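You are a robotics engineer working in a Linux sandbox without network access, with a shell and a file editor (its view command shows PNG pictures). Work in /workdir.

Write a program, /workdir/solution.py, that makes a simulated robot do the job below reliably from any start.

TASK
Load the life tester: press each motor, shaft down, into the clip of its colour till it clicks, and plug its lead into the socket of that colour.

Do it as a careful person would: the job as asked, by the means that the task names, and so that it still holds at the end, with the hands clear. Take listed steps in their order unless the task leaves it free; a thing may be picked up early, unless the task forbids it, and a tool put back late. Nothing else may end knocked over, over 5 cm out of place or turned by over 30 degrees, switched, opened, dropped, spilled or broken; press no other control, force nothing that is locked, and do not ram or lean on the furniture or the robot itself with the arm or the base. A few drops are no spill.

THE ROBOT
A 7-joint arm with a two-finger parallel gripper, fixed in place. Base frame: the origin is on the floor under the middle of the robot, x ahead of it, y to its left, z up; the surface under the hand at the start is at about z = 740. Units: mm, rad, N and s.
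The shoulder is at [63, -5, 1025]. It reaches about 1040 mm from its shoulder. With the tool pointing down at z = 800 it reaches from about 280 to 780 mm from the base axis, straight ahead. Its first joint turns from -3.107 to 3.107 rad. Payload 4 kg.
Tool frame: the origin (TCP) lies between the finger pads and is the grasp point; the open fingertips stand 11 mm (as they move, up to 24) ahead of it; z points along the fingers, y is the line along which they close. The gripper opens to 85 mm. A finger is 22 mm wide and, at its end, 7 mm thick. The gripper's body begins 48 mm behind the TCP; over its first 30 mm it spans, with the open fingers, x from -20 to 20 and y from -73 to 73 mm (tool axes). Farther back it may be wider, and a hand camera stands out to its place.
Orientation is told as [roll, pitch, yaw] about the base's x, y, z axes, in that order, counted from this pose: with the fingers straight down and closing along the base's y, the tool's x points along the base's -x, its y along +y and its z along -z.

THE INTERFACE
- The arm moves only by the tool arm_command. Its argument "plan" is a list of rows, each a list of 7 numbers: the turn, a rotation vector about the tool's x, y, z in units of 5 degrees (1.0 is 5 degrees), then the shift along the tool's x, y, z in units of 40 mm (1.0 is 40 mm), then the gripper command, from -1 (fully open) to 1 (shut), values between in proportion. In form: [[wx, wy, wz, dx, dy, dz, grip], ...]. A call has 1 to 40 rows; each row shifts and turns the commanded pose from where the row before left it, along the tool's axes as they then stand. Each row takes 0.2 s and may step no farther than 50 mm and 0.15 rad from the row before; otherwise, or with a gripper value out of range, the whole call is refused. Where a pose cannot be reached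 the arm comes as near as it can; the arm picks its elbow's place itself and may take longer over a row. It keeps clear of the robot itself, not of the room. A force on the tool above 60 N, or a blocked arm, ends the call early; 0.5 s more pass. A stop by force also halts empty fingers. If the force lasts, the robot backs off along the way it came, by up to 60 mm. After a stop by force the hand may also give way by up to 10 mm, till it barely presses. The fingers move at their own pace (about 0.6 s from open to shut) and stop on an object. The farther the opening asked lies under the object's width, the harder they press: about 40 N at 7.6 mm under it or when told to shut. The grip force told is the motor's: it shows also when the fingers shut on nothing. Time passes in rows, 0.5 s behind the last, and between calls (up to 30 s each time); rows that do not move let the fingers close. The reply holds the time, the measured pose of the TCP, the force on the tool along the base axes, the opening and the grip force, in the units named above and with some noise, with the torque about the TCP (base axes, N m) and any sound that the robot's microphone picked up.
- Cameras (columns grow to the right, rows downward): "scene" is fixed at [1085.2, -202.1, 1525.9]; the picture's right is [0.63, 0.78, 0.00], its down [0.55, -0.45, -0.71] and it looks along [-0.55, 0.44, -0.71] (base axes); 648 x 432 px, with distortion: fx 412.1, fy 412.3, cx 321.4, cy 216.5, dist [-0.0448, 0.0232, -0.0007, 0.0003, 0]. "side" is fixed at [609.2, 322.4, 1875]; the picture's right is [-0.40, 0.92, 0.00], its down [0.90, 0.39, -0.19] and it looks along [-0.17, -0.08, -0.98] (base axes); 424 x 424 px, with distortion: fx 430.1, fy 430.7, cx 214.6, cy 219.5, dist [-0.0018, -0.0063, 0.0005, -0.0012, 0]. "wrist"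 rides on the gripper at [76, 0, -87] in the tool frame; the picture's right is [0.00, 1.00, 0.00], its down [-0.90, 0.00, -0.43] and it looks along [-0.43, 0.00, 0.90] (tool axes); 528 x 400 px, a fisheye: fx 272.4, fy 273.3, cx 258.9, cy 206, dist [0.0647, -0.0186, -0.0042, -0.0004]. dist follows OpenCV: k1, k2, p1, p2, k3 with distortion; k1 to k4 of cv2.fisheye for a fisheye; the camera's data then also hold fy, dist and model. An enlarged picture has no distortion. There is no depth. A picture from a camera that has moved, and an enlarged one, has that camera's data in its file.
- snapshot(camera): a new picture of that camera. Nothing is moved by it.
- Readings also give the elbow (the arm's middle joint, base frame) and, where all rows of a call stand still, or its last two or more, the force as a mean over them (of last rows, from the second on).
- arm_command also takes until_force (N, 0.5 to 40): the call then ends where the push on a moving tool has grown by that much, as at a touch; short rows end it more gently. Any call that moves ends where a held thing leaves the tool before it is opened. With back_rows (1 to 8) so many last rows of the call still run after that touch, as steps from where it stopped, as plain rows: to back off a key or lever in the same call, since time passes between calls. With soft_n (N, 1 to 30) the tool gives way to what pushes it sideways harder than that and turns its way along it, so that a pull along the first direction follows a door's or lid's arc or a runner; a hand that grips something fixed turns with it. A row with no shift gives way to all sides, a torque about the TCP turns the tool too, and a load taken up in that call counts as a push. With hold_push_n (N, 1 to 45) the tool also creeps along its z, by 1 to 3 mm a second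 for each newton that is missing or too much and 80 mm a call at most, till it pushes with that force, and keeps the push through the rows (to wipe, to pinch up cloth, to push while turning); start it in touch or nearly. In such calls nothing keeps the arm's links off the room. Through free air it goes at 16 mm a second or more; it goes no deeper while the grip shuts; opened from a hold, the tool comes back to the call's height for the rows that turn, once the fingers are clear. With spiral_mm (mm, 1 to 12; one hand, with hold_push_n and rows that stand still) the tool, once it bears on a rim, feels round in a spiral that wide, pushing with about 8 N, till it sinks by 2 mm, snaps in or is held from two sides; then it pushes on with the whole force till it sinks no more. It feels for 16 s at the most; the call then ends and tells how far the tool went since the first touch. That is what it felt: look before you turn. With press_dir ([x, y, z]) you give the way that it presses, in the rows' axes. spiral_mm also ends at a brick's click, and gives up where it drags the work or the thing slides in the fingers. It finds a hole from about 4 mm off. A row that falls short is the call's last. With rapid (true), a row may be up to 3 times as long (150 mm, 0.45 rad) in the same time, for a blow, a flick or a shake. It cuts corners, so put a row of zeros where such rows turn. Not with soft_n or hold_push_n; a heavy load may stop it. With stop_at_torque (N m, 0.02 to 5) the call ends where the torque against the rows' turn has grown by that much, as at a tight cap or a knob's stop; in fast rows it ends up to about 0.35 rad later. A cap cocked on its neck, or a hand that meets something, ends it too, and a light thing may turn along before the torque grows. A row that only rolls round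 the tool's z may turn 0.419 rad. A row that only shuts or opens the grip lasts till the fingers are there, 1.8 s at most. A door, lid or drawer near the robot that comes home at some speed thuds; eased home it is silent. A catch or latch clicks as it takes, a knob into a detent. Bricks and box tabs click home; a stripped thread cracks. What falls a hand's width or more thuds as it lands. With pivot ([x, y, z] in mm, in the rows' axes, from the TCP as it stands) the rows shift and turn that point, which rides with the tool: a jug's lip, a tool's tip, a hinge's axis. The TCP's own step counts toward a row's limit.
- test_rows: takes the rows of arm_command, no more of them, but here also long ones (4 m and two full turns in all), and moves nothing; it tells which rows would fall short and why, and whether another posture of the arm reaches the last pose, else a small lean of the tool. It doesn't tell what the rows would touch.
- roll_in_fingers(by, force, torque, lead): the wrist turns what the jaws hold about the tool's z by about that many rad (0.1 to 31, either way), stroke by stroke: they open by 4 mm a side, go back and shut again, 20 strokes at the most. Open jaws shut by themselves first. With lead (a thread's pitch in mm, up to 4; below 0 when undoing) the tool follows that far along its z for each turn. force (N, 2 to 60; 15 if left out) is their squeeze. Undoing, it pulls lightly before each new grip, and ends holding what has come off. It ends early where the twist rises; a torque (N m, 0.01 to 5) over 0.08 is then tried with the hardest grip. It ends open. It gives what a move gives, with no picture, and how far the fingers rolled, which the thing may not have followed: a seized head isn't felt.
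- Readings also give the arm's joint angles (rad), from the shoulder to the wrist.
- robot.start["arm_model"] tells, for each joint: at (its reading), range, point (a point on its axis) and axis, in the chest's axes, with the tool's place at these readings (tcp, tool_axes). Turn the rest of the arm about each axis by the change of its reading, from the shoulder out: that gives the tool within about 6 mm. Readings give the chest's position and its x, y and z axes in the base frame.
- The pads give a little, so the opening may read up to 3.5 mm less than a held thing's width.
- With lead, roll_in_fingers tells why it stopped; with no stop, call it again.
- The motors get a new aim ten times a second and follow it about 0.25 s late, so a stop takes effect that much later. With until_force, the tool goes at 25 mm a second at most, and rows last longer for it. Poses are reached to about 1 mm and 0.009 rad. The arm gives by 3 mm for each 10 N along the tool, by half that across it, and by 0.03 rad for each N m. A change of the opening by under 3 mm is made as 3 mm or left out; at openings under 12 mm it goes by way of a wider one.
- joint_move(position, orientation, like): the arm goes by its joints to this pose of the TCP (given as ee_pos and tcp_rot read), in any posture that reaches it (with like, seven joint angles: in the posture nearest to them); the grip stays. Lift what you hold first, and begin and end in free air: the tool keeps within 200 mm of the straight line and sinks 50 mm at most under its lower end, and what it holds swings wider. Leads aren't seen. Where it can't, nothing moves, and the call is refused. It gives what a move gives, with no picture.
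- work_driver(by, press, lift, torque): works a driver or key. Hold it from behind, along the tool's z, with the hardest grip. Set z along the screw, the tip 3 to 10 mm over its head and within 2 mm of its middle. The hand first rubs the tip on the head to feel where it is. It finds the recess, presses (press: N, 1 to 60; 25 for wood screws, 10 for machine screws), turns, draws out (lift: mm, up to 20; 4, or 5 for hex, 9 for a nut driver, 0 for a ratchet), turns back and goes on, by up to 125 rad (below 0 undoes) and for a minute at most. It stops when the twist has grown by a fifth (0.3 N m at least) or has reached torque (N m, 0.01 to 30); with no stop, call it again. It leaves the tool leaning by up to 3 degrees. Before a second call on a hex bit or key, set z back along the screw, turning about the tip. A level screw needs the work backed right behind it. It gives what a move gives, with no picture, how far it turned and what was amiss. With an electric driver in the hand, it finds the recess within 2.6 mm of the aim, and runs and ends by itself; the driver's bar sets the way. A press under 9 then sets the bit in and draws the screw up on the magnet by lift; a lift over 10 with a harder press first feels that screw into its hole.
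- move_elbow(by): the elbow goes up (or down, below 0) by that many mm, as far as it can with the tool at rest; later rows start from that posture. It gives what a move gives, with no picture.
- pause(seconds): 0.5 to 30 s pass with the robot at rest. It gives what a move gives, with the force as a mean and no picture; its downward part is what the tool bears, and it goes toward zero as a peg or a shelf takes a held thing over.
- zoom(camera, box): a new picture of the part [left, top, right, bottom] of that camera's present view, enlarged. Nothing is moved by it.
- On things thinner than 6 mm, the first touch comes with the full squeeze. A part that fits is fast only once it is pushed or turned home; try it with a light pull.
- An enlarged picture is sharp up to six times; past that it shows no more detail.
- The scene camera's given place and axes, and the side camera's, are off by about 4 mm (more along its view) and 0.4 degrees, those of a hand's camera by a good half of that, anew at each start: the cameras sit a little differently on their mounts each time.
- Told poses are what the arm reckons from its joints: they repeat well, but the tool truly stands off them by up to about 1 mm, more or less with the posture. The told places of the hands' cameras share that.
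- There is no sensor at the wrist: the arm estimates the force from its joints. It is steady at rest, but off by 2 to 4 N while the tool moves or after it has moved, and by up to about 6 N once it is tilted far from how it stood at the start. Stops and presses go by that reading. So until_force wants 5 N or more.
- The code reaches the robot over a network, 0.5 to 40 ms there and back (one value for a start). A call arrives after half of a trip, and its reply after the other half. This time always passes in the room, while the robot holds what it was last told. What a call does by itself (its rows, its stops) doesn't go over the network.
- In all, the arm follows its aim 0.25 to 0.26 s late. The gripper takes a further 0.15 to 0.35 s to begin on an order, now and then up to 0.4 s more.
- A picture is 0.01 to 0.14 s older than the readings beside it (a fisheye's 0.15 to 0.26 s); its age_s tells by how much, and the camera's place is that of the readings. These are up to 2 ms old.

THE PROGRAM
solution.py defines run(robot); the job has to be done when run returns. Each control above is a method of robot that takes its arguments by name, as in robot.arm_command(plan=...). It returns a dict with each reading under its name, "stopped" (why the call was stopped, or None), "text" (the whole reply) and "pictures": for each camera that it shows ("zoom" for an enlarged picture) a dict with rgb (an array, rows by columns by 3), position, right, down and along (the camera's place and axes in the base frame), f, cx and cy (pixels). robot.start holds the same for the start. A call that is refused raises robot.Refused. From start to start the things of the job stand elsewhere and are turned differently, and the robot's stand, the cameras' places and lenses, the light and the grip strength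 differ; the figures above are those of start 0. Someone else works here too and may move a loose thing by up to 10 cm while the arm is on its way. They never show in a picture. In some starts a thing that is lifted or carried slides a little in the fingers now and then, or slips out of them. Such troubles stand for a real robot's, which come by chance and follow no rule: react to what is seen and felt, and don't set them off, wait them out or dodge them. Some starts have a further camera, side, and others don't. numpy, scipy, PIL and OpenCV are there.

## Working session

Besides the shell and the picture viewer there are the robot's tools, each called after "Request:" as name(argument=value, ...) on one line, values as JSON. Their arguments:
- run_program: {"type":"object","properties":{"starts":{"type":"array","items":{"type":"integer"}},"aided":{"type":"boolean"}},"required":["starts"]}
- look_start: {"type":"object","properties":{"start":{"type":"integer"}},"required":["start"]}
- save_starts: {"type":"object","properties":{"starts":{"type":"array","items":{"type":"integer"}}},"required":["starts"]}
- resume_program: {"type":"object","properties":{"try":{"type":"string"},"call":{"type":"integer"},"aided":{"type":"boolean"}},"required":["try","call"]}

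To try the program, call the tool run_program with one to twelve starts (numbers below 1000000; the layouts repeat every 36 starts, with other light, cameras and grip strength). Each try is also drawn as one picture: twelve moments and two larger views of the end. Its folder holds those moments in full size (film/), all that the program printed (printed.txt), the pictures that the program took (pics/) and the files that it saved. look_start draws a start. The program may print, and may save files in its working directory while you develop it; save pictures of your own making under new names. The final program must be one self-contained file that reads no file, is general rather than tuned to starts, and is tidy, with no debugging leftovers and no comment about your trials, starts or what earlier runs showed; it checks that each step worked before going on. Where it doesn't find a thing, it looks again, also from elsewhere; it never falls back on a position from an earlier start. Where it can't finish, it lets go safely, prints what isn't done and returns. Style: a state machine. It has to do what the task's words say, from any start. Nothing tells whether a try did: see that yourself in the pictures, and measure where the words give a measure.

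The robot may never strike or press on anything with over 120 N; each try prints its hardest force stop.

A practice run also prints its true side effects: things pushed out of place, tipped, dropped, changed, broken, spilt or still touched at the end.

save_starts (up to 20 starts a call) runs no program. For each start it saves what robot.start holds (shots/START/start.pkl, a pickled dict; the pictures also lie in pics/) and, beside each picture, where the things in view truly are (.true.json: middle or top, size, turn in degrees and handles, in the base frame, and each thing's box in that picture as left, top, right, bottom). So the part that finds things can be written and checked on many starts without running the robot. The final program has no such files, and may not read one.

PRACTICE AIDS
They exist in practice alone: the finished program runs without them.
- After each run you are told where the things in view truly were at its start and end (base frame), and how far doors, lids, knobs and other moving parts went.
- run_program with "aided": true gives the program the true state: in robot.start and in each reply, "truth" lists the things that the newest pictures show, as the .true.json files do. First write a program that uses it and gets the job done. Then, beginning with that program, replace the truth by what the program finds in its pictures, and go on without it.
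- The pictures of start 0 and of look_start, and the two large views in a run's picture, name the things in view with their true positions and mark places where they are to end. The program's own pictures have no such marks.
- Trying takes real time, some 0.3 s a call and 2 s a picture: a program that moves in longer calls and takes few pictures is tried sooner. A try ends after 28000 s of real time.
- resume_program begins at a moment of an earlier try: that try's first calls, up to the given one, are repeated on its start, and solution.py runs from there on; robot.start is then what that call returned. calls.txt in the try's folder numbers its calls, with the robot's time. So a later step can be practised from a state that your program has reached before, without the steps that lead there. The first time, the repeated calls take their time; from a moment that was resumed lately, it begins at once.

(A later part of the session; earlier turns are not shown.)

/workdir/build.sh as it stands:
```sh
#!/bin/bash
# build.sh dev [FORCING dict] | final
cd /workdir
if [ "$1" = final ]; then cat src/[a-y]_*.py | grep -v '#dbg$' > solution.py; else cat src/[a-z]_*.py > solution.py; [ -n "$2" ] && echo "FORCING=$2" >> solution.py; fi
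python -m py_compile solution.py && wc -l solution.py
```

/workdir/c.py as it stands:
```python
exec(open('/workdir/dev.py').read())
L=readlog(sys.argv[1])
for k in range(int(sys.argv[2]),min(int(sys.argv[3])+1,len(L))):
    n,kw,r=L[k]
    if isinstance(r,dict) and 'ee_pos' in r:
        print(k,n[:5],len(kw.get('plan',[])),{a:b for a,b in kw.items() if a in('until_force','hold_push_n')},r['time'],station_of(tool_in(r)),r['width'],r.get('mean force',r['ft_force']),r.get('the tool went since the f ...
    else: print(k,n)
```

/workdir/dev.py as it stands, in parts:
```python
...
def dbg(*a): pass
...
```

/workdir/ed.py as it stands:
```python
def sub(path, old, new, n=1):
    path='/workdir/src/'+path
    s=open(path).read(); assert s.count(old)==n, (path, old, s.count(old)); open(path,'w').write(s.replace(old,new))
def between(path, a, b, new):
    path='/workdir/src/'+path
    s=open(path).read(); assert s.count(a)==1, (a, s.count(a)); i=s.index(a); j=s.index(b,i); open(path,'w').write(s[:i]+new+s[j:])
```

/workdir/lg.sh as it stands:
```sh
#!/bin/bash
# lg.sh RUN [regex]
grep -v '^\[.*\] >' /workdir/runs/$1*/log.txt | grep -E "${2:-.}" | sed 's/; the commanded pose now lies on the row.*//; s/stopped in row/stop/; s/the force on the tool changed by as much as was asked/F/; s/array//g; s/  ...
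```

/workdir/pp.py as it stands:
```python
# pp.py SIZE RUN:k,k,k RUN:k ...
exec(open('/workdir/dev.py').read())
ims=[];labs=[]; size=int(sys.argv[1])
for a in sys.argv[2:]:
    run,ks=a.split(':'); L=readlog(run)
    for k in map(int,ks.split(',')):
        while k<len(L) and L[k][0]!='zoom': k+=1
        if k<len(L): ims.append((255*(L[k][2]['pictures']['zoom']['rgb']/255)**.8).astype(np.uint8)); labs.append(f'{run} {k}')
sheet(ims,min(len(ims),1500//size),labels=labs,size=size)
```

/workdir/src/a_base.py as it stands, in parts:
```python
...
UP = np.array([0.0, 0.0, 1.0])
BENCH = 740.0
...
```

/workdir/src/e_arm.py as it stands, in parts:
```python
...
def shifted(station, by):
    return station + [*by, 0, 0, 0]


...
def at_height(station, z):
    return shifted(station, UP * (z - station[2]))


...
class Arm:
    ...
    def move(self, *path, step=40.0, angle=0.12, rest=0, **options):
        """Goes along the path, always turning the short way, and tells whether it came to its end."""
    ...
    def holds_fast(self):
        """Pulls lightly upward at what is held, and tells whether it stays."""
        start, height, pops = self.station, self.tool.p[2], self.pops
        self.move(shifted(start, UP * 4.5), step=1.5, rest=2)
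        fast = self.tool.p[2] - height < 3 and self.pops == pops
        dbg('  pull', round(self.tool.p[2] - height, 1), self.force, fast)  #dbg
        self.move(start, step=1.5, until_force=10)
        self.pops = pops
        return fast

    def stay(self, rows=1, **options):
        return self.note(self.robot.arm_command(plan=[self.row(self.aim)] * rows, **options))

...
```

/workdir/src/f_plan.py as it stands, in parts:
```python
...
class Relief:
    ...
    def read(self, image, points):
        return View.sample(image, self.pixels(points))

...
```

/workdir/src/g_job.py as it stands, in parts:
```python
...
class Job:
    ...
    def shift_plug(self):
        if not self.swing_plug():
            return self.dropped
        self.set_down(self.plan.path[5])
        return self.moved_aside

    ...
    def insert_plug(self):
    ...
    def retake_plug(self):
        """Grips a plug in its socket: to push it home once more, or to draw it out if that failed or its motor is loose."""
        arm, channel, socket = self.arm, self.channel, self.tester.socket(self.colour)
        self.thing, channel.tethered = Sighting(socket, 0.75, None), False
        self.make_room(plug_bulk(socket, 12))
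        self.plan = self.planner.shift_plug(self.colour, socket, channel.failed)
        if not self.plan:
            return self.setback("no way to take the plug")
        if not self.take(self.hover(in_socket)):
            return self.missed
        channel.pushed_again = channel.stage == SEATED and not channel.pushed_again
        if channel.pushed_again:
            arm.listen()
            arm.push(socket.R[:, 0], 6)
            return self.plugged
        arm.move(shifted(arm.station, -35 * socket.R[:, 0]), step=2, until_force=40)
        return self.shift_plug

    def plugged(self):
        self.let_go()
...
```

Request:
run_program(starts=[9,12], aided=true)

```text
start 9: the program ran to its end; ended at 1931 s after 883 calls; force stops 0; side effects: none; picture: runs/036_start9/film.png
truly, at the start (base frame, mm): motor lead middle [709.0, 306.0, 747.0]; red test motor middle [786.0, 341.0, 752.0], turned 3.0 degrees; red-banded plug middle [689.0, 359.0, 746.0], turned -69.0 degrees; motor lead middle [715.0, -73.0, 752.0]; yellow test motor middle [658.0, -117.0, 752.0], turned 51.0 degrees; yellow-banded plug middle [815.0, -9.0, 747.0], turned 50.0 degrees; motor lead middle [521.0, 362.0, 744.0]; green test motor middle [468.0, 362.0, 753.0], turned 13.0 degrees; green-banded plug middle [637.0, 368.0, 746.0], turned -80.0 degrees; motor lead middle [520.0, -231.0, 745.0]; blue test motor middle [458.0, -255.0, 752.0], turned 58.0 degrees; blue-banded plug middle [638.0, -257.0, 746.0], turned -127.0 degrees; motor lead middle [708.0, 449.0, 748.0]; orange test motor middle [789.0, 438.0, 752.0], turned -78.0 degrees; orange-banded plug middle [708.0, 396.0, 746.0], turned -96.0 degrees; motor lead middle [654.0, -208.0, 745.0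]
truly, at the end (base frame, mm): motor lead middle [557.0, 263.0, 788.0]; red test motor middle [600.0, 255.0, 810.0], turned -8.0 degrees; red-banded plug middle [553.0, 255.0, 767.0], turned -90.0 degrees; motor lead middle [561.0, 222.0, 795.0]; yellow test motor middle [600.0, 193.0, 810.0], turned 43.0 degrees; yellow-banded plug middle [553.0, 193.0, 767.0], turned -90.0 degrees; motor lead middle [543.0, 151.0, 821.0]; green test motor middle [600.0, 131.0, 810.0], turned 11.0 degrees; green-banded plug middle [553.0, 131.0, 767.0], turned 90.0 degrees; motor lead middle [548.0, 96.0, 792.0]; blue test motor middle [600.0, 69.0, 810.0], turned -127.0 degrees; blue-banded plug middle [553.0, 69.0, 767.0], turned -90.0 degrees; motor lead middle [560.0, 45.0, 794.0]; orange test motor middle [600.0, 7.0, 810.0], turned -36.0 degrees; orange-banded plug middle [553.0, 8.0, 767.0], turned -94.0 degrees; motor lead middle [554.0, -26.0, 794.0]
calls 884 setbacks ['blue dropped 38.4', 'black missed 45.0', 'red plug out 26.7', 'green plug out 35.6', 'green plug out 27.3', 'blue no motor in the clip 36.0', 'blue missed 26.7']

start 12: the program ran to its end; ended at 2098 s after 972 calls; force stops 0; side effects: none; picture: runs/036_start12/film.png
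truly, at the start (base frame, mm): motor lead middle [481.0, -15.0, 747.0]; red test motor middle [415.0, -13.0, 752.0], turned 7.0 degrees; red-banded plug middle [588.0, -23.0, 746.0], turned -79.0 degrees; motor lead middle [491.0, -601.0, 749.0]; yellow test motor middle [477.0, -540.0, 752.0], turned 26.0 degrees; yellow-banded plug middle [574.0, -573.0, 746.0], turned -68.0 degrees; motor lead middle [383.0, -136.0, 750.0]; green test motor middle [382.0, -209.0, 752.0], turned -132.0 degrees; green-banded plug middle [459.0, -92.0, 746.0], turned -75.0 degrees; motor lead middle [464.0, -703.0, 745.0]; blue test motor middle [406.0, -709.0, 752.0], turned 91.0 degrees; blue-banded plug middle [587.0, -710.0, 746.0], turned -103.0 degrees; motor lead middle [613.0, -55.0, 747.0]; orange test motor middle [635.0, -110.0, 753.0], turned -112.0 degrees; orange-banded plug middle [644.0, -4.0, 746.0], turned -107.0 degrees; motor lead middle [450.0, -643.0, 746.0]
truly, at the end (base frame, mm): motor lead middle [510.0, -217.0, 801.0]; red test motor middle [550.0, -195.0, 810.0], turned 19.0 degrees; red-banded plug middle [503.0, -195.0, 767.0], turned -90.0 degrees; motor lead middle [516.0, -257.0, 804.0]; yellow test motor middle [550.0, -257.0, 810.0], turned -57.0 degrees; yellow-banded plug middle [503.0, -257.0, 767.0], turned -90.0 degrees; motor lead middle [496.0, -326.0, 785.0]; green test motor middle [550.0, -319.0, 810.0], turned -9.0 degrees; green-banded plug middle [503.0, -319.0, 767.0], turned 90.0 degrees; motor lead middle [497.0, -398.0, 796.0]; blue test motor middle [550.0, -381.0, 810.0], turned -11.0 degrees; blue-banded plug middle [503.0, -381.0, 767.0], turned -91.0 degrees; motor lead middle [506.0, -433.0, 785.0]; orange test motor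 middle [550.0, -443.0, 810.0], turned 29.0 degrees; orange-banded plug middle [503.0, -443.0, 767.0], turned 90.0 degrees; motor lead middle [501.0, -518.0, 795.0]
calls 973 setbacks ['blue dropped 38.0', 'yellow dropped 45.5', 'green plug out 36.5', 'green plug out 26.7', "green can't reach the clip 25.5", 'green missed 27.5', 'green dropped 26.7', 'red plug out 36.5']
```

```bash
cd /workdir; for s in 9 12; do echo "== $s"; ./lg.sh 036_start$s 'SETBACK|FORCED|pull|pop|seen|LEAD' 100; done
```

```text
== 9
[161] FORCED nopress
[266] LEAD UNDER
[271] SETBACK blue dropped 38.4
[426] SETBACK black missed 45.0
[510] seen red 0.76 0.5 0.77
[510] FORCED gap
[510] SETBACK red plug out 26.7
[528] seen red 0.76 0.5 0.78
[531] seen yellow 0.54 1.0 0.71
[531] FORCED pull
[538] pull 4.8 [-1.1 0.6 -0. ] False
[551] seen green 0.68 0.5 0.72
[551] FORCED gap
[551] SETBACK green plug out 35.6
[569] seen green 0.66 0.5 0.74
[569] FORCED gap2
[569] SETBACK green plug out 27.3
[576] ! heard: pop
[578] ! heard: pop, pop
[589] pull 0.0 [1.7 -1.3 -7.2] True
[642] ! heard: pop
[642] pull 6.7 [1.4 -0. -5.6] False
[659] pull 0.0 [1.6 0.7 -6.3] True
[691] SETBACK blue no motor in the clip 36.0
[696] SETBACK blue missed 26.7
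[789] pull 0.0 [1.1 -0.3 -7.3] True
[820] ! heard: pop
[820] pull 4.2 [-1.2 -0.6 1. ] False
[834] seen red 0.75 0.3 0.78
[837] seen yellow 0.78 0.3 0.73
[840] seen green 0.78 0.5 0.72
[843] seen blue 0.73 0.8 0.55
[843] FORCED pull
[850] pull 0.0 [2.1 -1.1 -7.4] True
[851] ! heard: pop
[863] seen orange 0.78 0.8 0.54
[866] seen black 0.72 0.8 0.78
[866] FORCED pull
[873] ! heard: pop
[873] pull 4.5 [0.5 -1.2 -4.3] False
== 12
[148] SETBACK blue dropped 38.0
[336] SETBACK yellow dropped 45.5
[373] ! heard: pop
[373] pull 4.7 [-0.1 1.1 1.6] False
[381] FORCED nopress
[572] seen black 0.73 0.5 0.71
[572] FORCED pull
[579] ! heard: pop
[579] pull 5.3 [0.8 0.1 1.2] False
[592] seen orange 0.74 0.7 0.71
[595] seen blue 0.64 1.2 0.75
[595] FORCED pull
[602] ! heard: pop
[602] pull 4.5 [-0.3 0.2 4.1] False
[616] seen green 0.71 1.8 0.77
[616] FORCED gap
[616] SETBACK green plug out 36.5
[634] seen green 0.69 0.5 0.7
[634] FORCED gap2
[634] SETBACK green plug out 26.7
[641] ! heard: pop
[643] ! heard: pop
[650] SETBACK green can't reach the clip 25.5
[660] pull 4.4 [-1.3 0.8 2.8] False
[682] ! heard: pop
[694] pull 4.2 [-1.1 1.7 2.2] False
[718] ! heard: pop
[731] pull 4.2 [-0.2 1.2 0.9] False
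[753] ! heard: pop
[764] pull 3.7 [-0.3 1.9 1.9] False
[785] SETBACK green missed 27.5
[805] SETBACK green dropped 26.7
[835] pull 0.0 [-0.7 -0.7 -4.4] True
[836] ! heard: pop
[852] ! heard: pop
[852] pull 4.0 [-1.2 0.5 2.1] False
[869] ! heard: pop
[869] pull 4.7 [-1.2 -0.3 1.2] False
[890] pull 4.6 [-0.1 1.5 0.7] False
[908] pull 0.0 [1.6 0.3 -6.8] True
[909] ! heard: pop
[922] seen black 0.73 0.7 0.72
[925] seen orange 0.75 0.7 0.72
[928] seen blue 0.72 1.2 0.76
[931] seen green 0.76 0.5 0.72
[934] seen yellow 0.65 0.5 0.68
[934] FORCED pull
[941] ! heard: pop
[941] pull 4.6 [1.1 -0.1 -1.4] False
[955] seen red 0.72 1.2 0.73
[955] FORCED gap
[955] SETBACK red plug out 36.5
[972] seen red 0.71 0.7 0.74
```

```bash
cd /workdir && awk -F'[][]' '$2>=634 && $2<=770' runs/036_start12/log.txt | sed 's/array//g; s/  */ /g; s/; the commanded pose now lies.*//; s/the force on the tool changed by as much as was asked/F/' | cut -c1-110 | grep -vE 'push \[|eased|> choose' | head -80
```

```text
[634] seen green 0.69 0.5 0.7
[634] FORCED gap2
[634] SETBACK green plug out 26.7
[634] > retake_plug
[634] plan green 6 1.4 [ 27 -10 3 0 0 0] turn -3.1 lean 0.0
[637] hover [-0.5 -0. 0. ] 767.5 pitch -0.0 roll 0.0 0.54
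[639] down [-0.2 0. -0.6] [-0.7 -0.1 2.8]
[640] width 14.8
[641] ! heard: pop
[641] > shift_plug
[643] ! heard: pop
[644] ! stopped in row 5: F
[645] ! stopped in row 2: F
[647] > moved_aside
[647] > turn_motor
[648] ! stopped in row 2: F
[649] ! stopped in row 2: F
[650] ! stopped in row 1: F
[650] SETBACK green can't reach the clip 25.5
[650] > turn_motor
[651] ! stopped in row 1: F
[652] ! stopped in row 1: F
[654] ! heard: thud
[656] in clip [-1.1 0. 0. ] 0.64 twist 0.0 (0, 0, 0.0)
[659] width 24.9 [-1.3 0.8 4.5]
[660] pull 4.4 [-1.3 0.8 2.8] False
[664] > press_motor
[666] ! heard: snap | stopped in row 15: F
[670] truth [([550.0, -319.0, 810.0], -48.0)] True
[670] > find_plug
[674] plug green (([-80.4, 12.4, -63.9]), 0.99, 0.06) 0.9
[674] > plan_plug
[674] plan green 6 1.4 [27. 12. 3. 3.1 0. 0.4] turn -1.0 lean -3.14
[677] hover [ 1.2 1.9 -1.1] 745.7 pitch -0.05 roll 0.02 0.83
[679] down [-0.1 -0.8 0.3] [0.7 0.9 3. ]
[680] width 15.1
[680] > shift_plug
[682] ! heard: pop
[683] ! stopped in row 3: F
[684] ! stopped in row 2: F
[686] > moved_aside
[686] > turn_motor
[690] in clip [-1. -0.2 -0.1] 0.65 twist 0.0 (0, 0, 0.0)
[693] width 24.9 [-0.5 1.6 3.3]
[694] pull 4.2 [-1.1 1.7 2.2] False
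[698] > press_motor
[700] ! heard: snap | stopped in row 15: F
[703] truth [([550.0, -319.0, 810.0], -31.0)] True
[703] > find_plug
[707] plug green (([-54. , -37.7, -64.5]), 2.19, 0.01) 0.96
[710] plug green (([-54.1, -38.5, -64.5]), 2.19, 0.04) 0.92
[710] > plan_plug
[710] plan green 6 2.8 [ 21. -10. 3. 0.4 0. 0.4] turn -2.2 lean 0.4
[713] hover [0.3 0.8 0.6] 746.6 pitch 0.02 roll -0.04 0.83
[715] down [-0.2 0.6 0.3] [-0.1 1.3 0.7]
[716] width 15.1
[716] > shift_plug
[718] ! heard: pop
[719] ! stopped in row 3: F
[720] ! stopped in row 2: F
[721] ! stopped in row 2: F
[723] > moved_aside
[723] > turn_motor
[727] in clip [-1.1 -0. 1.2] 0.65 twist 0.0 (0, 0, 0.0)
[730] width 24.9 [-0.5 0. 3.3]
[731] pull 4.2 [-0.2 1.2 0.9] False
[735] > press_motor
[737] ! heard: snap | stopped in row 15: F
[741] truth [([550.0, -319.0, 810.0], -17.0)] True
[741] > find_plug
[745] plug green (([-142.3, -11.5, -62.5]), 1.75, -1.1) 0.77
[745] > plan_plug
[745] plan green 6 1.5 [27. 0. 3. 0. 0. 0.4] turn -1.8 lean 0.0
[748] hover [-1.4 -1.1 -1.5] 748.4 pitch 0.4 roll -1.1 0.96
[750] down [0.4 0.4 0. ] [-0.3 0.8 1.9]
[751] width 13.3
[751] > shift_plug
[753] ! heard: pop
[756] > moved_aside
[756] > turn_motor
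```

```bash
cd /workdir && python c.py 036_start12 637 650 | cut -c1-140; python c.py 036_start12 832 838 | cut -c1-140; python c.py 036_start9 573 581 | cut -c1-140
```

```text
637 zoom
638 arm_c 2 {} 1449.2 [ 489.5 -319.7  816.7    0.    -0.    -0. ] 26.7 [-0.4, 0.5, 2.6]   
639 arm_c 2 {'until_force': 8} 1451.0 [ 489.  -319.4  787.9    0.    -0.    -0. ] 26.7 [-0.7, -0.1, 2.8]   
640 arm_c 1 {} 1452.3 [ 488.9  -319.5   788.      0.01   -0.     -0.  ] 14.8 [-0.77, -0.04, 3.23]   
641 arm_c 18 {'until_force': 40} 1456.5 [ 455.2 -319.8  788.4    0.     0.    -0. ] 14.8 [-0.6, 0.4, 4.5]  ['heard: pop'] 
642 arm_c 2 {'until_force': 8} 1458.3 [ 462.  -319.6  814.2    0.     0.    -0. ] 14.8 [0.8, 1.0, 3.2]   
643 arm_c 29 {} 1464.6 [ 422.2  -293.3   815.9    -3.12    0.     -0.  ] 15.1 [17.1, 0.8, 5.4]  ['heard: pop'] 
644 arm_c 5 {'until_force': 8} 1467.1 [ 430.9  -294.4   785.5    -3.11    0.01   -0.01] 15.1 [6.9, 1.5, 6.4]   stopped in row 5: the force o
645 arm_c 3 {'until_force': 8} 1468.3 [ 431.7  -294.7   785.4    -3.12    0.01   -0.01] 15.1 [4.8, 0.6, 5.9]   stopped in row 2: the force o
646 arm_c 1 {} 1475.1 [ 434.1  -294.1   787.1    -3.12    0.01   -0.01] 22.3 [1.59, 0.28, 5.38]   
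647 arm_c 3 {} 1476.2 [ 427.8  -294.    819.6    -3.12    0.     -0.01] 22.3 [1.1, -0.3, 2.1]   
648 arm_c 3 {'until_force': 10} 1479.5 [ 433.7  -292.4   877.     -3.1     0.     -0.01] 26.1 [3.4, 0.5, 0.0]   stopped in row 2: the force 
649 arm_c 2 {'until_force': 10} 1481.3 [ 439.4  -290.5   897.5    -3.09   -0.01   -0.01] 25.5 [3.1, 0.4, -1.3]   stopped in row 2: the force
650 arm_c 1 {'until_force': 10} 1482.8 [ 444.4  -288.    908.4    -3.07   -0.01   -0.01] 25.5 [4.9, 0.6, -1.3]   stopped in row 1: the force
832 arm_c 2 {} 1904.4 [ 546.1  -505.8   871.1     0.01    0.      0.16] 36.0 [-0.1, -0.1, 2.8]   
833 arm_c 2 {'until_force': 8} 1906.2 [ 546.4  -505.6   842.9     0.     -0.      0.15] 36.0 [-1.6, 0.0, 3.5]   
834 arm_c 1 {} 1907.3 [ 546.4  -505.4   843.2    -0.     -0.      0.15] 24.9 [-1.79, 0.42, 3.88]   
835 arm_c 5 {} 1908.9 [ 546.5  -505.3   843.2    -0.     -0.      0.15] 24.9 [-0.66, -0.66, -4.38]   
836 arm_c 3 {'until_force': 10} 1910.0 [ 547.1  -505.9   844.6     0.     -0.      0.15] 24.9 [-0.2, 1.9, 4.0]  ['heard: pop'] 
837 arm_c 2 {} 1910.9 [ 546.8  -505.9   844.4    -0.      0.      0.15] 24.9 [0.7, 1.2, 6.3]   
838 arm_c 1 {} 1912.4 [ 546.8  -505.9   844.4     0.      0.      0.15] 36.5 [0.22, 1.16, 2.88]   
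573 arm_c 2 {} 1371.1 [538.6 130.8 815.7   0.   -0.   -0. ] 27.3 [0.3, -0.3, 2.5]   
574 arm_c 2 {'until_force': 8} 1373.0 [538.6 130.5 789.3   0.    0.    0. ] 27.3 [-0.6, -0.8, 1.8]   
575 arm_c 1 {} 1374.1 [538.  130.3 789.5   0.    0.    0. ] 15.2 [-1.23, -0.21, 1.92]   
576 arm_c 18 {'until_force': 40} 1378.2 [504.9  130.8  788.9    0.     0.     0.01] 14.9 [1.1, -1.0, 2.4]  ['heard: pop'] 
577 arm_c 2 {'until_force': 8} 1380.1 [510.8 130.3 813.9   0.   -0.   -0. ] 14.9 [-0.2, -0.7, 0.7]   
578 arm_c 29 {} 1386.5 [461.   131.   813.2   -3.14   0.     0.  ] 14.9 [-0.5, -0.5, 0.9]  ['heard: pop, pop'] 
579 arm_c 5 {'until_force': 8} 1388.8 [461.6  130.6  770.    -3.14   0.     0.  ] 14.9 [-0.5, 0.3, 3.6]   
580 arm_c 1 {} 1390.0 [461.5  130.5  770.    -3.14   0.     0.  ] 27.3 [0.25, 0.33, 3.16]   
581 arm_c 3 {} 1391.1 [461.4  130.6  805.1   -3.14   0.     0.  ] 27.3 [0.2, -0.7, 0.4]   
```

```bash
cd /workdir && python - <<'E'
exec(open('ed.py').read())
e,g='e_arm.py','g_job.py'
between(e,'        start, height, pops = self.station','    def stay(','''        start, height, pops = self.station, self.tool.p[2], self.pops
        self.move(shifted(start, UP * 2.2), step=1.1, rest=2)
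        risen = self.tool.p[2] - height
        dbg('  pull', round(risen, 1), self.force)  #dbg
        self.move(start, rest=1)
        fast, self.pops = risen < 0.7 and self.pops == pops, pops
        return fast

''')
sub(g,'self.plan = self.planner.shift_plug(self.colour, socket, channel.failed)','self.plan = self.planner.insert_plug(self.colour, socket, channel.failed, 0)')
sub(g,'''step=2, until_force=40)
        return self.shift_plug
''','''step=2, until_force=40)
        self.retreat = [self.plan.path[4], at_height(self.plan.path[4], BENCH + 25)]
        return self.dropped
''')
E
for a in "9 255 272" "12 130 148" "12 318 336"; do set -- $a; echo == $1; awk -F'[][]' -v a=$2 -v b=$3 '$2>=a && $2<=b' runs/036_start$1/log.txt | sed 's/array//g; s/  */ /g; s/; the commanded pose now lies.*//; s/the force on the tool changed by as much as was asked/F/' | cut -c1-110 | grep -vE 'push \[|eased|> choose' | head -16; done; python pp.py 370 036_start9:260,274 036_start12:134,143,152,322,326,340
```

```text
== 9
[255] width 24.5
[259] > carry_motor
[262] > stand_motor
[263] in_fingers [12.6 7.3] [12.9 7.5] [ 0.3 -0.2 0.3] -0.01
[263] reach 15.9
[263] stand clip [-0.1 0.2 0.5] 1.0
[263] can [6.3] [4.7]
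[266] ! stopped in row 9: F
[266] sunk [ 0.3 -0.9 -2.6] [-3.9 -0.6 -1.9]
[266] LEAD UNDER
[266] > dropped
[268] ! stopped in row 14: F
[269] ! stopped in row 2: F
[271] SETBACK blue dropped 38.4
[271] > find_motor
== 12
[132] > plugged
[134] truth [([503.0, -443.0, 767.0], 90.0)] 0
[134] > find_motor
[138] motor blue [ 399.2 -709.3 752.3] (([ 386.9, -709.5, 752.9]), 0.7)
[138] > plan_motor
[138] lead side 1.0 -1.0
[138] plan blue 5 1.9 [38. 25. 6. 0. -0.2 0.4] turn 0.0 lean -3.12
[141] hover [-1.5 -0.8 -2. ] 750.9 pitch 0.04 roll -0.0 0.69
[143] down [-0.1 -0.2 0.9] [-3.8 0.1 4.5]
[144] width 24.4
[145] ! stopped in row 2: the held thing left the tool (=)
[145] > dropped
[148] SETBACK blue dropped 38.0
[148] > find_motor
== 12
[318] ! heard: snap | stopped in row 14: F
[318] > plugged
[320] truth [([502.0, -319.0, 767.0], -90.0)] 0
[320] > find_motor
[324] motor yellow [ 480.7 -546.2 752.3] (([ 486.2, -556.6, 752.8]), 0.67)
[324] > plan_motor
[324] lead side 0.71 -1.0
[324] plan yellow 5 2.3 [45. 25. 6. 0.5 0. -0.8] turn 0.0 lean -0.62
[327] hover [0.9 0.8 1.4] 754.3 pitch -0.03 roll -0.0 0.54
[329] down [0.2 0.2 0.3] [-1.4 0.3 0.8]
[330] width 24.4
[333] ! heard: thud, thud | stopped: the held thing left the tool (=)
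[333] > dropped
[336] SETBACK yellow dropped 45.5
[336] > find_motor
```

View /workdir/tmp/a.png

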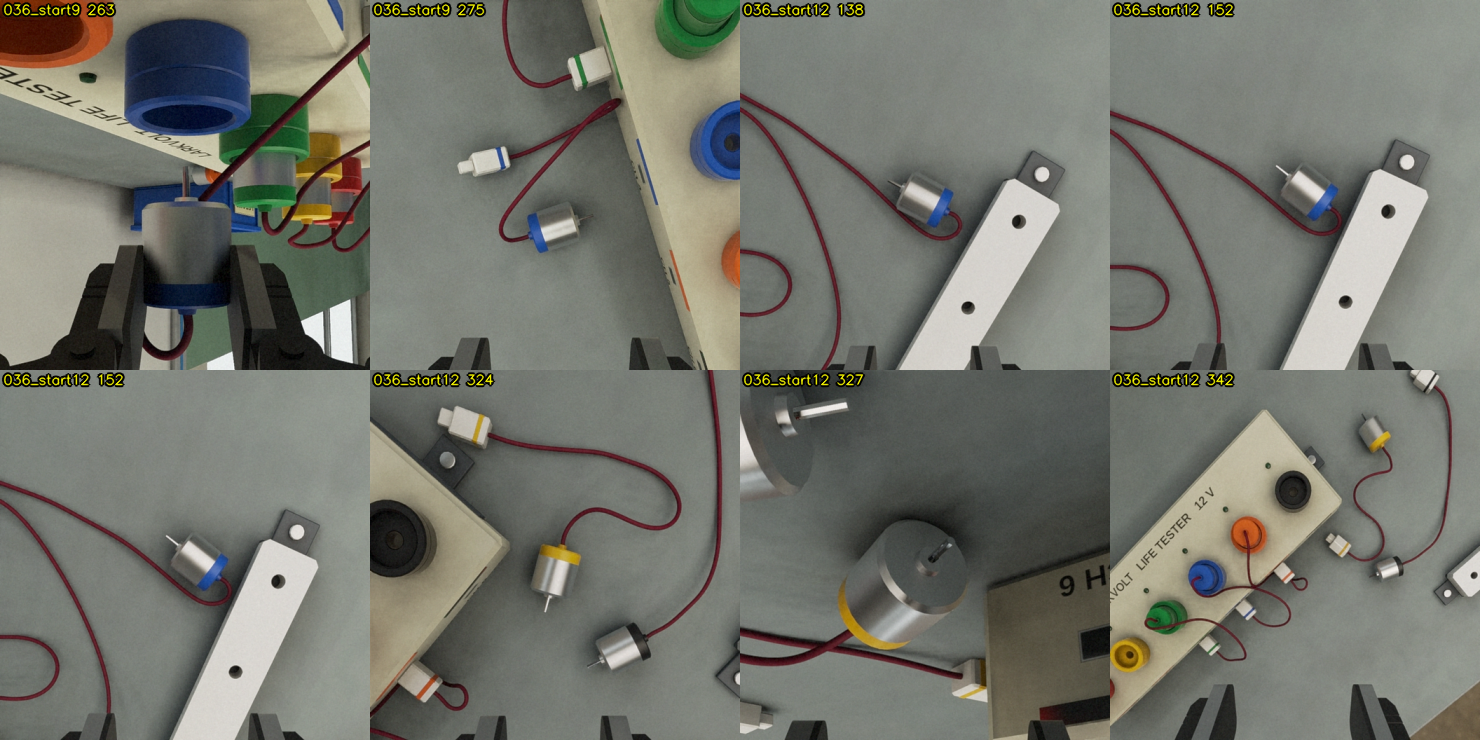

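```bash
cd /workdir && ./build.sh dev
```

```text
1927 solution.py
```

Request:
run_program(starts=[13,14,15,52,17,18,19,20], aided=true)

```text
start 13: the program ran to its end; ended at 1137 s after 482 calls; force stops 0; side effects: none; picture: runs/037_start13/film.png
truly, at the start (base frame, mm): motor lead middle [474.0, 120.0, 744.0]; red test motor middle [420.0, 123.0, 752.0], turned 30.0 degrees; red-banded plug middle [587.0, 126.0, 746.0], turned -68.0 degrees; motor lead middle [472.0, -436.0, 744.0]; yellow test motor middle [423.0, -435.0, 752.0], turned -18.0 degrees; yellow-banded plug middle [587.0, -441.0, 746.0], turned -91.0 degrees; motor lead middle [577.0, 175.0, 752.0]; green test motor middle [641.0, 217.0, 752.0], turned 168.0 degrees; green-banded plug middle [526.0, 91.0, 746.0], turned -110.0 degrees; motor lead middle [499.0, -575.0, 745.0]; blue test motor middle [421.0, -557.0, 752.0], turned -48.0 degrees; blue-banded plug middle [587.0, -560.0, 746.0], turned -97.0 degrees; motor lead middle [528.0, 114.0, 750.0]; orange test motor middle [451.0, 189.0, 752.0], turned 60.0 degrees; orange-banded plug middle [634.0, 68.0, 746.0], turned -103.0 degrees; motor lead middle [577.0, -494.0, 744.0]
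truly, at the end (base frame, mm): motor lead middle [508.0, -10.0, 799.0]; red test motor middle [550.0, -45.0, 810.0], turned -15.0 degrees; red-banded plug middle [503.0, -45.0, 767.0], turned -90.0 degrees; motor lead middle [502.0, -133.0, 806.0]; yellow test motor middle [550.0, -107.0, 810.0], turned 23.0 degrees; yellow-banded plug middle [503.0, -107.0, 767.0], turned -90.0 degrees; motor lead middle [521.0, -201.0, 795.0]; green test motor middle [550.0, -169.0, 810.0], turned 53.0 degrees; green-banded plug middle [503.0, -169.0, 767.0], turned 90.0 degrees; motor lead middle [504.0, -240.0, 799.0]; blue test motor middle [550.0, -231.0, 810.0], turned 11.0 degrees; blue-banded plug middle [503.0, -231.0, 767.0], turned -90.0 degrees; motor lead middle [509.0, -303.0, 800.0]; orange test motor middle [550.0, -293.0, 810.0], turned -11.0 degrees; orange-banded plug middle [503.0, -293.0, 767.0], turned -90.0 degrees; motor lead middle [509.0, -365.0, 798.0]
calls 483 setbacks ['green dropped 38.5', 'green dropped 38.2']

start 14: the program ran to its end; ended at 1200 s after 511 calls; force stops 0; side effects: none; picture: runs/037_start14/film.png
truly, at the start (base frame, mm): motor lead middle [555.0, 102.0, 747.0]; red test motor middle [471.0, 133.0, 752.0], turned 102.0 degrees; red-banded plug middle [637.0, 129.0, 746.0], turned -93.0 degrees; motor lead middle [458.0, -320.0, 744.0]; yellow test motor middle [431.0, -215.0, 752.0], turned -70.0 degrees; yellow-banded plug middle [531.0, -409.0, 746.0], turned -79.0 degrees; motor lead middle [522.0, 81.0, 746.0]; green test motor middle [461.0, 77.0, 752.0], turned 36.0 degrees; green-banded plug middle [637.0, 67.0, 746.0], turned -73.0 degrees; motor lead middle [515.0, -563.0, 749.0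]; blue test motor middle [459.0, -569.0, 752.0], turned -47.0 degrees; blue-banded plug middle [636.0, -562.0, 746.0], turned -83.0 degrees; motor lead middle [522.0, 217.0, 746.0]; orange test motor middle [462.0, 197.0, 752.0], turned 32.0 degrees; orange-banded plug middle [637.0, 192.0, 746.0], turned -113.0 degrees; motor lead middle [719.0, -452.0, 743.0]
truly, at the end (base frame, mm): motor lead middle [565.0, -47.0, 805.0]; red test motor middle [600.0, -45.0, 810.0], turned 3.0 degrees; red-banded plug middle [552.0, -45.0, 767.0], turned -88.0 degrees; motor lead middle [559.0, -78.0, 787.0]; yellow test motor middle [600.0, -107.0, 810.0], turned -16.0 degrees; yellow-banded plug middle [553.0, -107.0, 767.0], turned -90.0 degrees; motor lead middle [562.0, -178.0, 800.0]; green test motor middle [600.0, -169.0, 810.0], turned -31.0 degrees; green-banded plug middle [553.0, -169.0, 767.0], turned 90.0 degrees; motor lead middle [564.0, -224.0, 791.0]; blue test motor middle [600.0, -231.0, 810.0], turned -12.0 degrees; blue-banded plug middle [553.0, -232.0, 767.0], turned 94.0 degrees; motor lead middle [554.0, -304.0, 809.0]; orange test motor middle [600.0, -293.0, 810.0], turned 12.0 degrees; orange-banded plug middle [553.0, -293.0, 767.0], turned -90.0 degrees; motor lead middle [550.0, -370.0, 808.0]
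calls 512 setbacks ['red plug out 26.9']

start 15: the program ran to its end; ended at 1814 s after 748 calls; force stops 0; side effects: none; picture: runs/037_start15/film.png
truly, at the start (base frame, mm): motor lead middle [829.0, -220.0, 752.0]; red test motor middle [851.0, -260.0, 752.0], turned -21.0 degrees; red-banded plug middle [832.0, -186.0, 746.0], turned -130.0 degrees; motor lead middle [483.0, -551.0, 745.0]; yellow test motor middle [396.0, -587.0, 752.0], turned -150.0 degrees; yellow-banded plug middle [567.0, -510.0, 746.0], turned -163.0 degrees; motor lead middle [738.0, -82.0, 746.0]; green test motor middle [845.0, -89.0, 752.0], turned 149.0 degrees; green-banded plug middle [651.0, -79.0, 746.0], turned -169.0 degrees; motor lead middle [269.0, -525.0, 744.0]; blue test motor middle [219.0, -448.0, 752.0], turned -126.0 degrees; blue-banded plug middle [339.0, -563.0, 746.0], turned -165.0 degrees; motor lead middle [777.0, 43.0, 744.0]; orange test motor middle [739.0, 83.0, 752.0], turned -57.0 degrees; orange-banded plug middle [865.0, -35.0, 746.0], turned -115.0 degrees; motor lead middle [270.0, -524.0, 751.0]
truly, at the end (base frame, mm): motor lead middle [668.0, -119.0, 801.0]; red test motor middle [675.0, -173.0, 810.0], turned -78.0 degrees; red-banded plug middle [643.0, -140.0, 767.0], turned 45.0 degrees; motor lead middle [601.0, -191.0, 789.0]; yellow test motor middle [632.0, -217.0, 810.0], turned 18.0 degrees; yellow-banded plug middle [599.0, -184.0, 767.0], turned 45.0 degrees; motor lead middle [573.0, -204.0, 796.0]; green test motor middle [588.0, -261.0, 810.0], turned -33.0 degrees; green-banded plug middle [555.0, -228.0, 767.0], turned -135.0 degrees; motor lead middle [523.0, -253.0, 807.0]; blue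 test motor middle [544.0, -305.0, 810.0], turned -36.0 degrees; blue-banded plug middle [511.0, -272.0, 767.0], turned -135.0 degrees; motor lead middle [489.0, -292.0, 793.0]; orange test motor middle [500.0, -348.0, 810.0], turned -41.0 degrees; orange-banded plug middle [467.0, -315.0, 767.0], turned 45.0 degrees; motor lead middle [413.0, -378.0, 788.0]
calls 749 setbacks ['red moved again 38.4', 'black moved again 37.7', 'black moved again 38.4', 'black moved again 38.4', 'black dropped 31.6', 'black not found', 'black moved again 20.7', 'black missed 26.9', 'black missed 26.9']

start 52: the program ran to its end; ended at 1151 s after 518 calls; force stops 0; side effects: none; picture: runs/037_start52/film.png
truly, at the start (base frame, mm): motor lead middle [615.0, 230.0, 744.0]; red test motor middle [560.0, 222.0, 753.0], turned -36.0 degrees; red-banded plug middle [737.0, 230.0, 746.0], turned -102.0 degrees; motor lead middle [617.0, -342.0, 744.0]; yellow test motor middle [566.0, -333.0, 752.0], turned 27.0 degrees; yellow-banded plug middle [736.0, -343.0, 746.0], turned -73.0 degrees; motor lead middle [729.0, 251.0, 749.0]; green test motor middle [766.0, 315.0, 752.0], turned 23.0 degrees; green-banded plug middle [732.0, 142.0, 746.0], turned -115.0 degrees; motor lead middle [567.0, -413.0, 747.0]; blue test motor middle [564.0, -288.0, 752.0], turned 17.0 degrees; blue-banded plug middle [590.0, -527.0, 746.0], turned -133.0 degrees; motor lead middle [379.0, 135.0, 706.0]; orange test motor middle [442.0, 177.0, 753.0], turned 178.0 degrees; orange-banded plug middle [354.0, 128.0, 598.0], turned -155.0 degrees; motor lead middle [720.0, -414.0, 744.0]
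truly, at the end (base frame, mm): motor lead middle [655.0, 85.0, 787.0]; red test motor middle [700.0, 55.0, 810.0], turned 6.0 degrees; red-banded plug middle [653.0, 55.0, 767.0], turned 90.0 degrees; motor lead middle [655.0, -37.0, 792.0]; yellow test motor middle [700.0, -7.0, 810.0], turned 33.0 degrees; yellow-banded plug middle [653.0, -7.0, 767.0], turned 90.0 degrees; motor lead middle [654.0, -106.0, 794.0]; green test motor middle [700.0, -69.0, 810.0], turned 122.0 degrees; green-banded plug middle [653.0, -69.0, 767.0], turned 90.0 degrees; motor lead middle [651.0, -147.0, 790.0]; blue test motor middle [700.0, -131.0, 810.0], turned 0.0 degrees; blue-banded plug middle [653.0, -131.0, 767.0], turned -90.0 degrees; motor lead middle [658.0, -204.0, 800.0]; orange test motor middle [700.0, -193.0, 810.0], turned 16.0 degrees; orange-banded plug middle [653.0, -193.0, 767.0], turned -90.0 degrees; motor lead middle [641.0, -278.0, 801.0]
calls 519 setbacks ['black dropped 26.8']

start 17: the program ran to its end; ended at 2503 s after 1114 calls; force stops 0; side effects: none; picture: runs/037_start17/film.png
truly, at the start (base frame, mm): motor lead middle [469.0, 607.0, 745.0]; red test motor middle [441.0, 544.0, 753.0], turned 80.0 degrees; red-banded plug middle [546.0, 695.0, 747.0], turned -150.0 degrees; motor lead middle [672.0, 108.0, 744.0]; yellow test motor middle [721.0, 119.0, 752.0], turned -59.0 degrees; yellow-banded plug middle [582.0, 129.0, 746.0], turned -11.0 degrees; motor lead middle [268.0, 583.0, 751.0]; green test motor middle [197.0, 620.0, 752.0], turned -87.0 degrees; green-banded plug middle [385.0, 563.0, 746.0], turned -51.0 degrees; motor lead middle [772.0, 40.0, 756.0]; blue test motor middle [720.0, 8.0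, 752.0], turned 44.0 degrees; blue-banded plug middle [848.0, 123.0, 746.0], turned -31.0 degrees; motor lead middle [212.0, 482.0, 754.0]; orange test motor middle [152.0, 426.0, 752.0], turned -142.0 degrees; orange-banded plug middle [314.0, 541.0, 747.0], turned -44.0 degrees; motor lead middle [734.0, 76.0, 751.0]
truly, at the end (base frame, mm): motor lead middle [407.0, 454.0, 797.0]; red test motor middle [456.0, 463.0, 810.0], turned 65.0 degrees; red-banded plug middle [423.0, 430.0, 767.0], turned -45.0 degrees; motor lead middle [460.0, 421.0, 798.0]; yellow test motor middle [500.0, 419.0, 810.0], turned 66.0 degrees; yellow-banded plug middle [467.0, 386.0, 767.0], turned 135.0 degrees; motor lead middle [520.0, 336.0, 815.0]; green test motor middle [544.0, 375.0, 810.0], turned 53.0 degrees; green-banded plug middle [511.0, 342.0, 767.0], turned 137.0 degrees; motor lead middle [533.0, 304.0, 816.0]; blue test motor middle [588.0, 332.0, 810.0], turned -58.0 degrees; blue-banded plug middle [553.0, 298.0, 768.0], turned -49.0 degrees; motor lead middle [584.0, 274.0, 787.0]; orange test motor middle [632.0, 288.0, 810.0], turned 56.0 degrees; orange-banded plug middle [599.0, 254.0, 767.0], turned -45.0 degrees; motor lead middle [510.0, 317.0, 792.0]
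Not done: the black motor is not home in its clip.
Not done: the black lead is not plugged in.
calls 1115 setbacks ['black no way to take the plug 36.3', 'black no way to take the plug 36.3', 'black no way to take the plug 36.3', 'blue moved again 38.5', 'orange missed 38.1', 'orange missed 38.1', 'orange missed 26.8', 'blue missed 26.8', 'blue dropped 27.3', 'green missed 27.3', 'green missed 27.5', 'green missed 27.3']

start 18: the program ran to its end; ended at 1221 s after 501 calls; force stops 0; side effects: none; picture: runs/037_start18/film.png
truly, at the start (base frame, mm): motor lead middle [519.0, 71.0, 744.0]; red test motor middle [465.0, 72.0, 752.0], turned -6.0 degrees; red-banded plug middle [637.0, 77.0, 746.0], turned -76.0 degrees; motor lead middle [379.0, -355.0, 746.0]; yellow test motor middle [348.0, -239.0, 752.0], turned 166.0 degrees; yellow-banded plug middle [471.0, -427.0, 746.0], turned -98.0 degrees; motor lead middle [480.0, 186.0, 744.0]; green test motor middle [417.0, 170.0, 752.0], turned 32.0 degrees; green-banded plug middle [595.0, 190.0, 747.0], turned 152.0 degrees; motor lead middle [629.0, -568.0, 746.0]; blue test motor middle [705.0, -528.0, 752.0], turned -19.0 degrees; blue-banded plug middle [651.0, -546.0, 746.0], turned -102.0 degrees; motor lead middle [508.0, 17.0, 749.0]; orange test motor middle [566.0, -35.0, 752.0], turned 138.0 degrees; orange-banded plug middle [439.0, 110.0, 749.0], turned 140.0 degrees; motor lead middle [625.0, -560.0, 748.0]
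truly, at the end (base frame, mm): motor lead middle [552.0, -108.0, 793.0]; red test motor middle [600.0, -95.0, 810.0], turned 9.0 degrees; red-banded plug middle [553.0, -95.0, 767.0], turned 90.0 degrees; motor lead middle [551.0, -170.0, 796.0]; yellow test motor middle [600.0, -157.0, 810.0], turned 7.0 degrees; yellow-banded plug middle [553.0, -157.0, 767.0], turned -90.0 degrees; motor lead middle [557.0, -233.0, 803.0]; green test motor middle [600.0, -219.0, 810.0], turned 32.0 degrees; green-banded plug middle [553.0, -219.0, 767.0], turned -90.0 degrees; motor lead middle [544.0, -303.0, 803.0]; blue test motor middle [600.0, -281.0, 810.0], turned -5.0 degrees; blue-banded plug middle [553.0, -281.0, 767.0], turned -90.0 degrees; motor lead middle [562.0, -356.0, 801.0]; orange test motor middle [600.0, -343.0, 810.0], turned -25.0 degrees; orange-banded plug middle [553.0, -343.0, 767.0], turned -90.0 degrees; motor lead middle [561.0, -415.0, 800.0]
calls 502 setbacks []

start 19: the program ran to its end; ended at 1053 s after 436 calls; force stops 0; side effects: none; picture: runs/037_start19/film.png
truly, at the start (base frame, mm): motor lead middle [545.0, 117.0, 746.0]; red test motor middle [471.0, 133.0, 752.0], turned -42.0 degrees; red-banded plug middle [637.0, 129.0, 746.0], turned -94.0 degrees; motor lead middle [539.0, -462.0, 751.0]; yellow test motor middle [471.0, -438.0, 752.0], turned 97.0 degrees; yellow-banded plug middle [637.0, -442.0, 746.0], turned -80.0 degrees; motor lead middle [435.0, 137.0, 750.0]; green test motor middle [490.0, 204.0, 752.0], turned -43.0 degrees; green-banded plug middle [475.0, 53.0, 746.0], turned -102.0 degrees; motor lead middle [527.0, -544.0, 749.0]; blue test motor middle [464.0, -553.0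, 752.0], turned 18.0 degrees; blue-banded plug middle [637.0, -559.0, 746.0], turned -108.0 degrees; motor lead middle [525.0, 199.0, 746.0]; orange test motor middle [440.0, 228.0, 752.0], turned -118.0 degrees; orange-banded plug middle [637.0, 191.0, 746.0], turned -109.0 degrees; motor lead middle [515.0, -488.0, 746.0]
truly, at the end (base frame, mm): motor lead middle [564.0, -61.0, 805.0]; red test motor middle [600.0, -45.0, 810.0], turned 11.0 degrees; red-banded plug middle [553.0, -45.0, 767.0], turned -90.0 degrees; motor lead middle [570.0, -104.0, 804.0]; yellow test motor middle [600.0, -107.0, 810.0], turned -67.0 degrees; yellow-banded plug middle [553.0, -107.0, 767.0], turned -90.0 degrees; motor lead middle [563.0, -172.0, 805.0]; green test motor middle [600.0, -169.0, 810.0], turned -19.0 degrees; green-banded plug middle [553.0, -169.0, 767.0], turned -90.0 degrees; motor lead middle [563.0, -247.0, 804.0]; blue test motor middle [600.0, -231.0, 810.0], turned 15.0 degrees; blue-banded plug middle [553.0, -231.0, 767.0], turned -90.0 degrees; motor lead middle [554.0, -313.0, 798.0]; orange test motor middle [600.0, -293.0, 810.0], turned 2.0 degrees; orange-banded plug middle [553.0, -293.0, 767.0], turned -90.0 degrees; motor lead middle [548.0, -371.0, 804.0]
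calls 437 setbacks []

start 20: the program ran to its end; ended at 1488 s after 618 calls; force stops 0; side effects: none; picture: runs/037_start20/film.png
truly, at the start (base frame, mm): motor lead middle [543.0, 75.0, 746.0]; red test motor middle [470.0, 85.0, 752.0], turned -31.0 degrees; red-banded plug middle [637.0, 80.0, 746.0], turned -103.0 degrees; motor lead middle [640.0, -515.0, 746.0]; yellow test motor middle [729.0, -496.0, 752.0], turned -47.0 degrees; yellow-banded plug middle [673.0, -487.0, 746.0], turned -102.0 degrees; motor lead middle [474.0, -161.0, 743.0]; green test motor middle [412.0, -222.0, 752.0], turned -147.0 degrees; green-banded plug middle [537.0, -56.0, 746.0], turned -59.0 degrees; motor lead middle [509.0, -681.0, 748.0]; blue test motor middle [523.0, -670.0, 752.0], turned 63.0 degrees; blue-banded plug middle [541.0, -633.0, 746.0], turned -90.0 degrees; motor lead middle [518.0, 132.0, 746.0]; orange test motor middle [467.0, 130.0, 752.0], turned -21.0 degrees; orange-banded plug middle [637.0, 138.0, 746.0], turned -84.0 degrees; motor lead middle [494.0, -676.0, 745.0]
truly, at the end (base frame, mm): motor lead middle [568.0, -69.0, 793.0]; red test motor middle [600.0, -95.0, 810.0], turned 12.0 degrees; red-banded plug middle [553.0, -95.0, 767.0], turned -90.0 degrees; motor lead middle [550.0, -184.0, 792.0]; yellow test motor middle [600.0, -157.0, 810.0], turned 52.0 degrees; yellow-banded plug middle [553.0, -157.0, 767.0], turned -90.0 degrees; motor lead middle [551.0, -241.0, 783.0]; green test motor middle [600.0, -219.0, 810.0], turned 10.0 degrees; green-banded plug middle [553.0, -219.0, 767.0], turned -90.0 degrees; motor lead middle [563.0, -275.0, 801.0]; blue test motor middle [600.0, -281.0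, 810.0], turned -35.0 degrees; blue-banded plug middle [552.0, -281.0, 766.0], turned 88.0 degrees; motor lead middle [548.0, -359.0, 792.0]; orange test motor middle [600.0, -343.0, 810.0], turned 1.0 degrees; orange-banded plug middle [553.0, -343.0, 767.0], turned 90.0 degrees; motor lead middle [561.0, -427.0, 790.0]
calls 619 setbacks ['green missed 27.0', 'green missed 27.0', 'green dropped 27.0', 'yellow dropped 38.0']
```

```bash
cd /workdir; ./lg.sh 037_start17 'SETBACK|black|pop|thud' 110 | head -70
```

```text
[27] motor black [693.7 36.2 752.3] (([702.1, 28.6, 752.2]), 0.53)
[27] plan black 5 0.9 [32 25 6 0 0 0] turn 0.0 lean -1.47
[46] motor black [514.3 172.4 752.3] (([513.1, 183.9, 752.2]), 0.58)
[46] plan black 5 1.7 [32. 16. 8.8 0. 0. 0.6] turn 0.0 lean 1.21
[92] plug black (([-61.7, -40.8, -64.4]), -0.02, 0.02) 0.75
[95] plug black (([-61.6, -40.9, -64.6]), -0.01, -0.0) 0.89
[95] SETBACK black no way to take the plug 36.3
[98] plug black (([-61.8, -40.8, -64.6]), -0.02, -0.02) 0.78
[101] plug black (([-61.4, -41. , -64.2]), -0.01, -0.05) 0.93
[101] SETBACK black no way to take the plug 36.3
[104] plug black (([-61. , -40.8, -64.6]), -0.01, 0.01) 0.84
[107] plug black (([-61.3, -40.9, -64.6]), -0.01, 0.03) 0.79
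[107] SETBACK black no way to take the plug 36.3
[142] ! heard: pop
[165] SETBACK blue moved again 38.5
[275] SETBACK orange missed 38.1
[284] SETBACK orange missed 38.1
[306] SETBACK orange missed 26.8
[362] SETBACK blue missed 26.8
[386] SETBACK blue dropped 27.3
[462] SETBACK green missed 27.3
[472] SETBACK green missed 27.5
[482] SETBACK green missed 27.3
[640] SETBACK black no motor in the clip 36.1
[759] motor black [487.3 259.8 752.3] (([496. , 276.3, 752.6]), 0.55)
[759] plan black 5 0.9 [38. 25. 6. 3.1 0. 0.4] turn 0.0 lean 3.13
[771] SETBACK black dropped 38.5
[775] motor black [487.4 268.8 752.3] (([493.7, 276.9, 765.4]), 0.47)
[775] plan black 5 0.4 [38. 25. 6. 3.1 0. -0.4] turn 0.0 lean -3.09
[786] SETBACK black dropped 38.5
[795] SETBACK orange missed 38.5
[803] SETBACK orange missed 38.5
[810] SETBACK orange missed 38.5
[813] motor black [488. 270.4 752.3] (([492.7, 281.5, 765.7]), 0.42)
[813] plan black 5 0.4 [38. 25. 6. 3.1 0. -0.4] turn 0.0 lean -2.99
[824] SETBACK black dropped 38.5
[828] motor black [488.4 275.2 752.3] (([491.2, 285.9, 765.5]), 0.34)
[831] motor black [486.6 277.7 752.3] (([491.2, 286. , 765.7]), 0.33)
[834] motor black [486.5 277.6 752.3] (([491.2, 286. , 765.9]), 0.33)
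[837] motor black [486.5 277.6 752.3] (([491.3, 286.1, 765.8]), 0.33)
[861] SETBACK black not found
[864] plug black (([-335. , 221.1, -38.6]), -2.46, 1.57) 0.29
[867] plug black None 0
[870] plug black None 0
[873] plug black (([-93.6, 161.6, -63.9]), -0.55, -0.22) 0.6
[873] plan black 5 1.2 [27. 0. 3. 3.1 0. -0.4] turn 0.0 lean 2.59
[877] SETBACK black missed 27.5
[912] SETBACK orange moved again 26.8
[929] SETBACK orange missed 38.1
[1004] motor black [452.2 391.1 752.3] (([432.3, 510.8, 752.4]), 0.36)
[1007] motor black [426.3 521.2 752.3] None
[1013] motor black [491.7 280.8 752.3] (([488.8, 290.6, 765.2]), 0.39)
[1013] plan black 5 0.0 [38 25 6 0 0 0] turn 0.0 lean 0.41
[1024] SETBACK black dropped 38.5
[1028] motor black [484.9 282.1 752.3] (([484.8, 288.2, 759.4]), 0.39)
[1028] plan black 5 0.9 [38. 25. 6. 3.1 0. -0.4] turn 0.0 lean 0.23
[1039] SETBACK black dropped 37.6
[1043] motor black [490.6 299.8 752.3] (([492.4, 299.1, 752.4]), 0.44)
[1043] plan black 5 0.0 [38. 25. 6. 3.1 0. 0. ] turn 0.0 lean 3.13
[1054] SETBACK black dropped 38.5
[1058] motor black [484.3 291.6 752.3] (([494.9, 303.3, 752.5]), 0.48)
[1058] plan black 5 0.4 [38. 25. 6. 0. 0. -0.4] turn 0.0 lean -0.28
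[1070] SETBACK black dropped 38.5
[1074] motor black [484.4 296.9 752.3] (([493. , 302.8, 752.6]), 0.5)
[1074] plan black 5 0.0 [38. 25. 6. 3.1 0. 0. ] turn 0.0 lean 2.93
[1085] SETBACK black dropped 38.5
[1089] motor black [485.3 297. 752.3] (([498. , 306.3, 752.7]), 0.51)
[1089] plan black 5 0.8 [38. 33. 6. 0. 0. -0.4] turn 0.0 lean -0.48
[1096] ! heard: thud | stop 7: the held thing left the tool (=)
[1099] SETBACK black dropped 38.1
```

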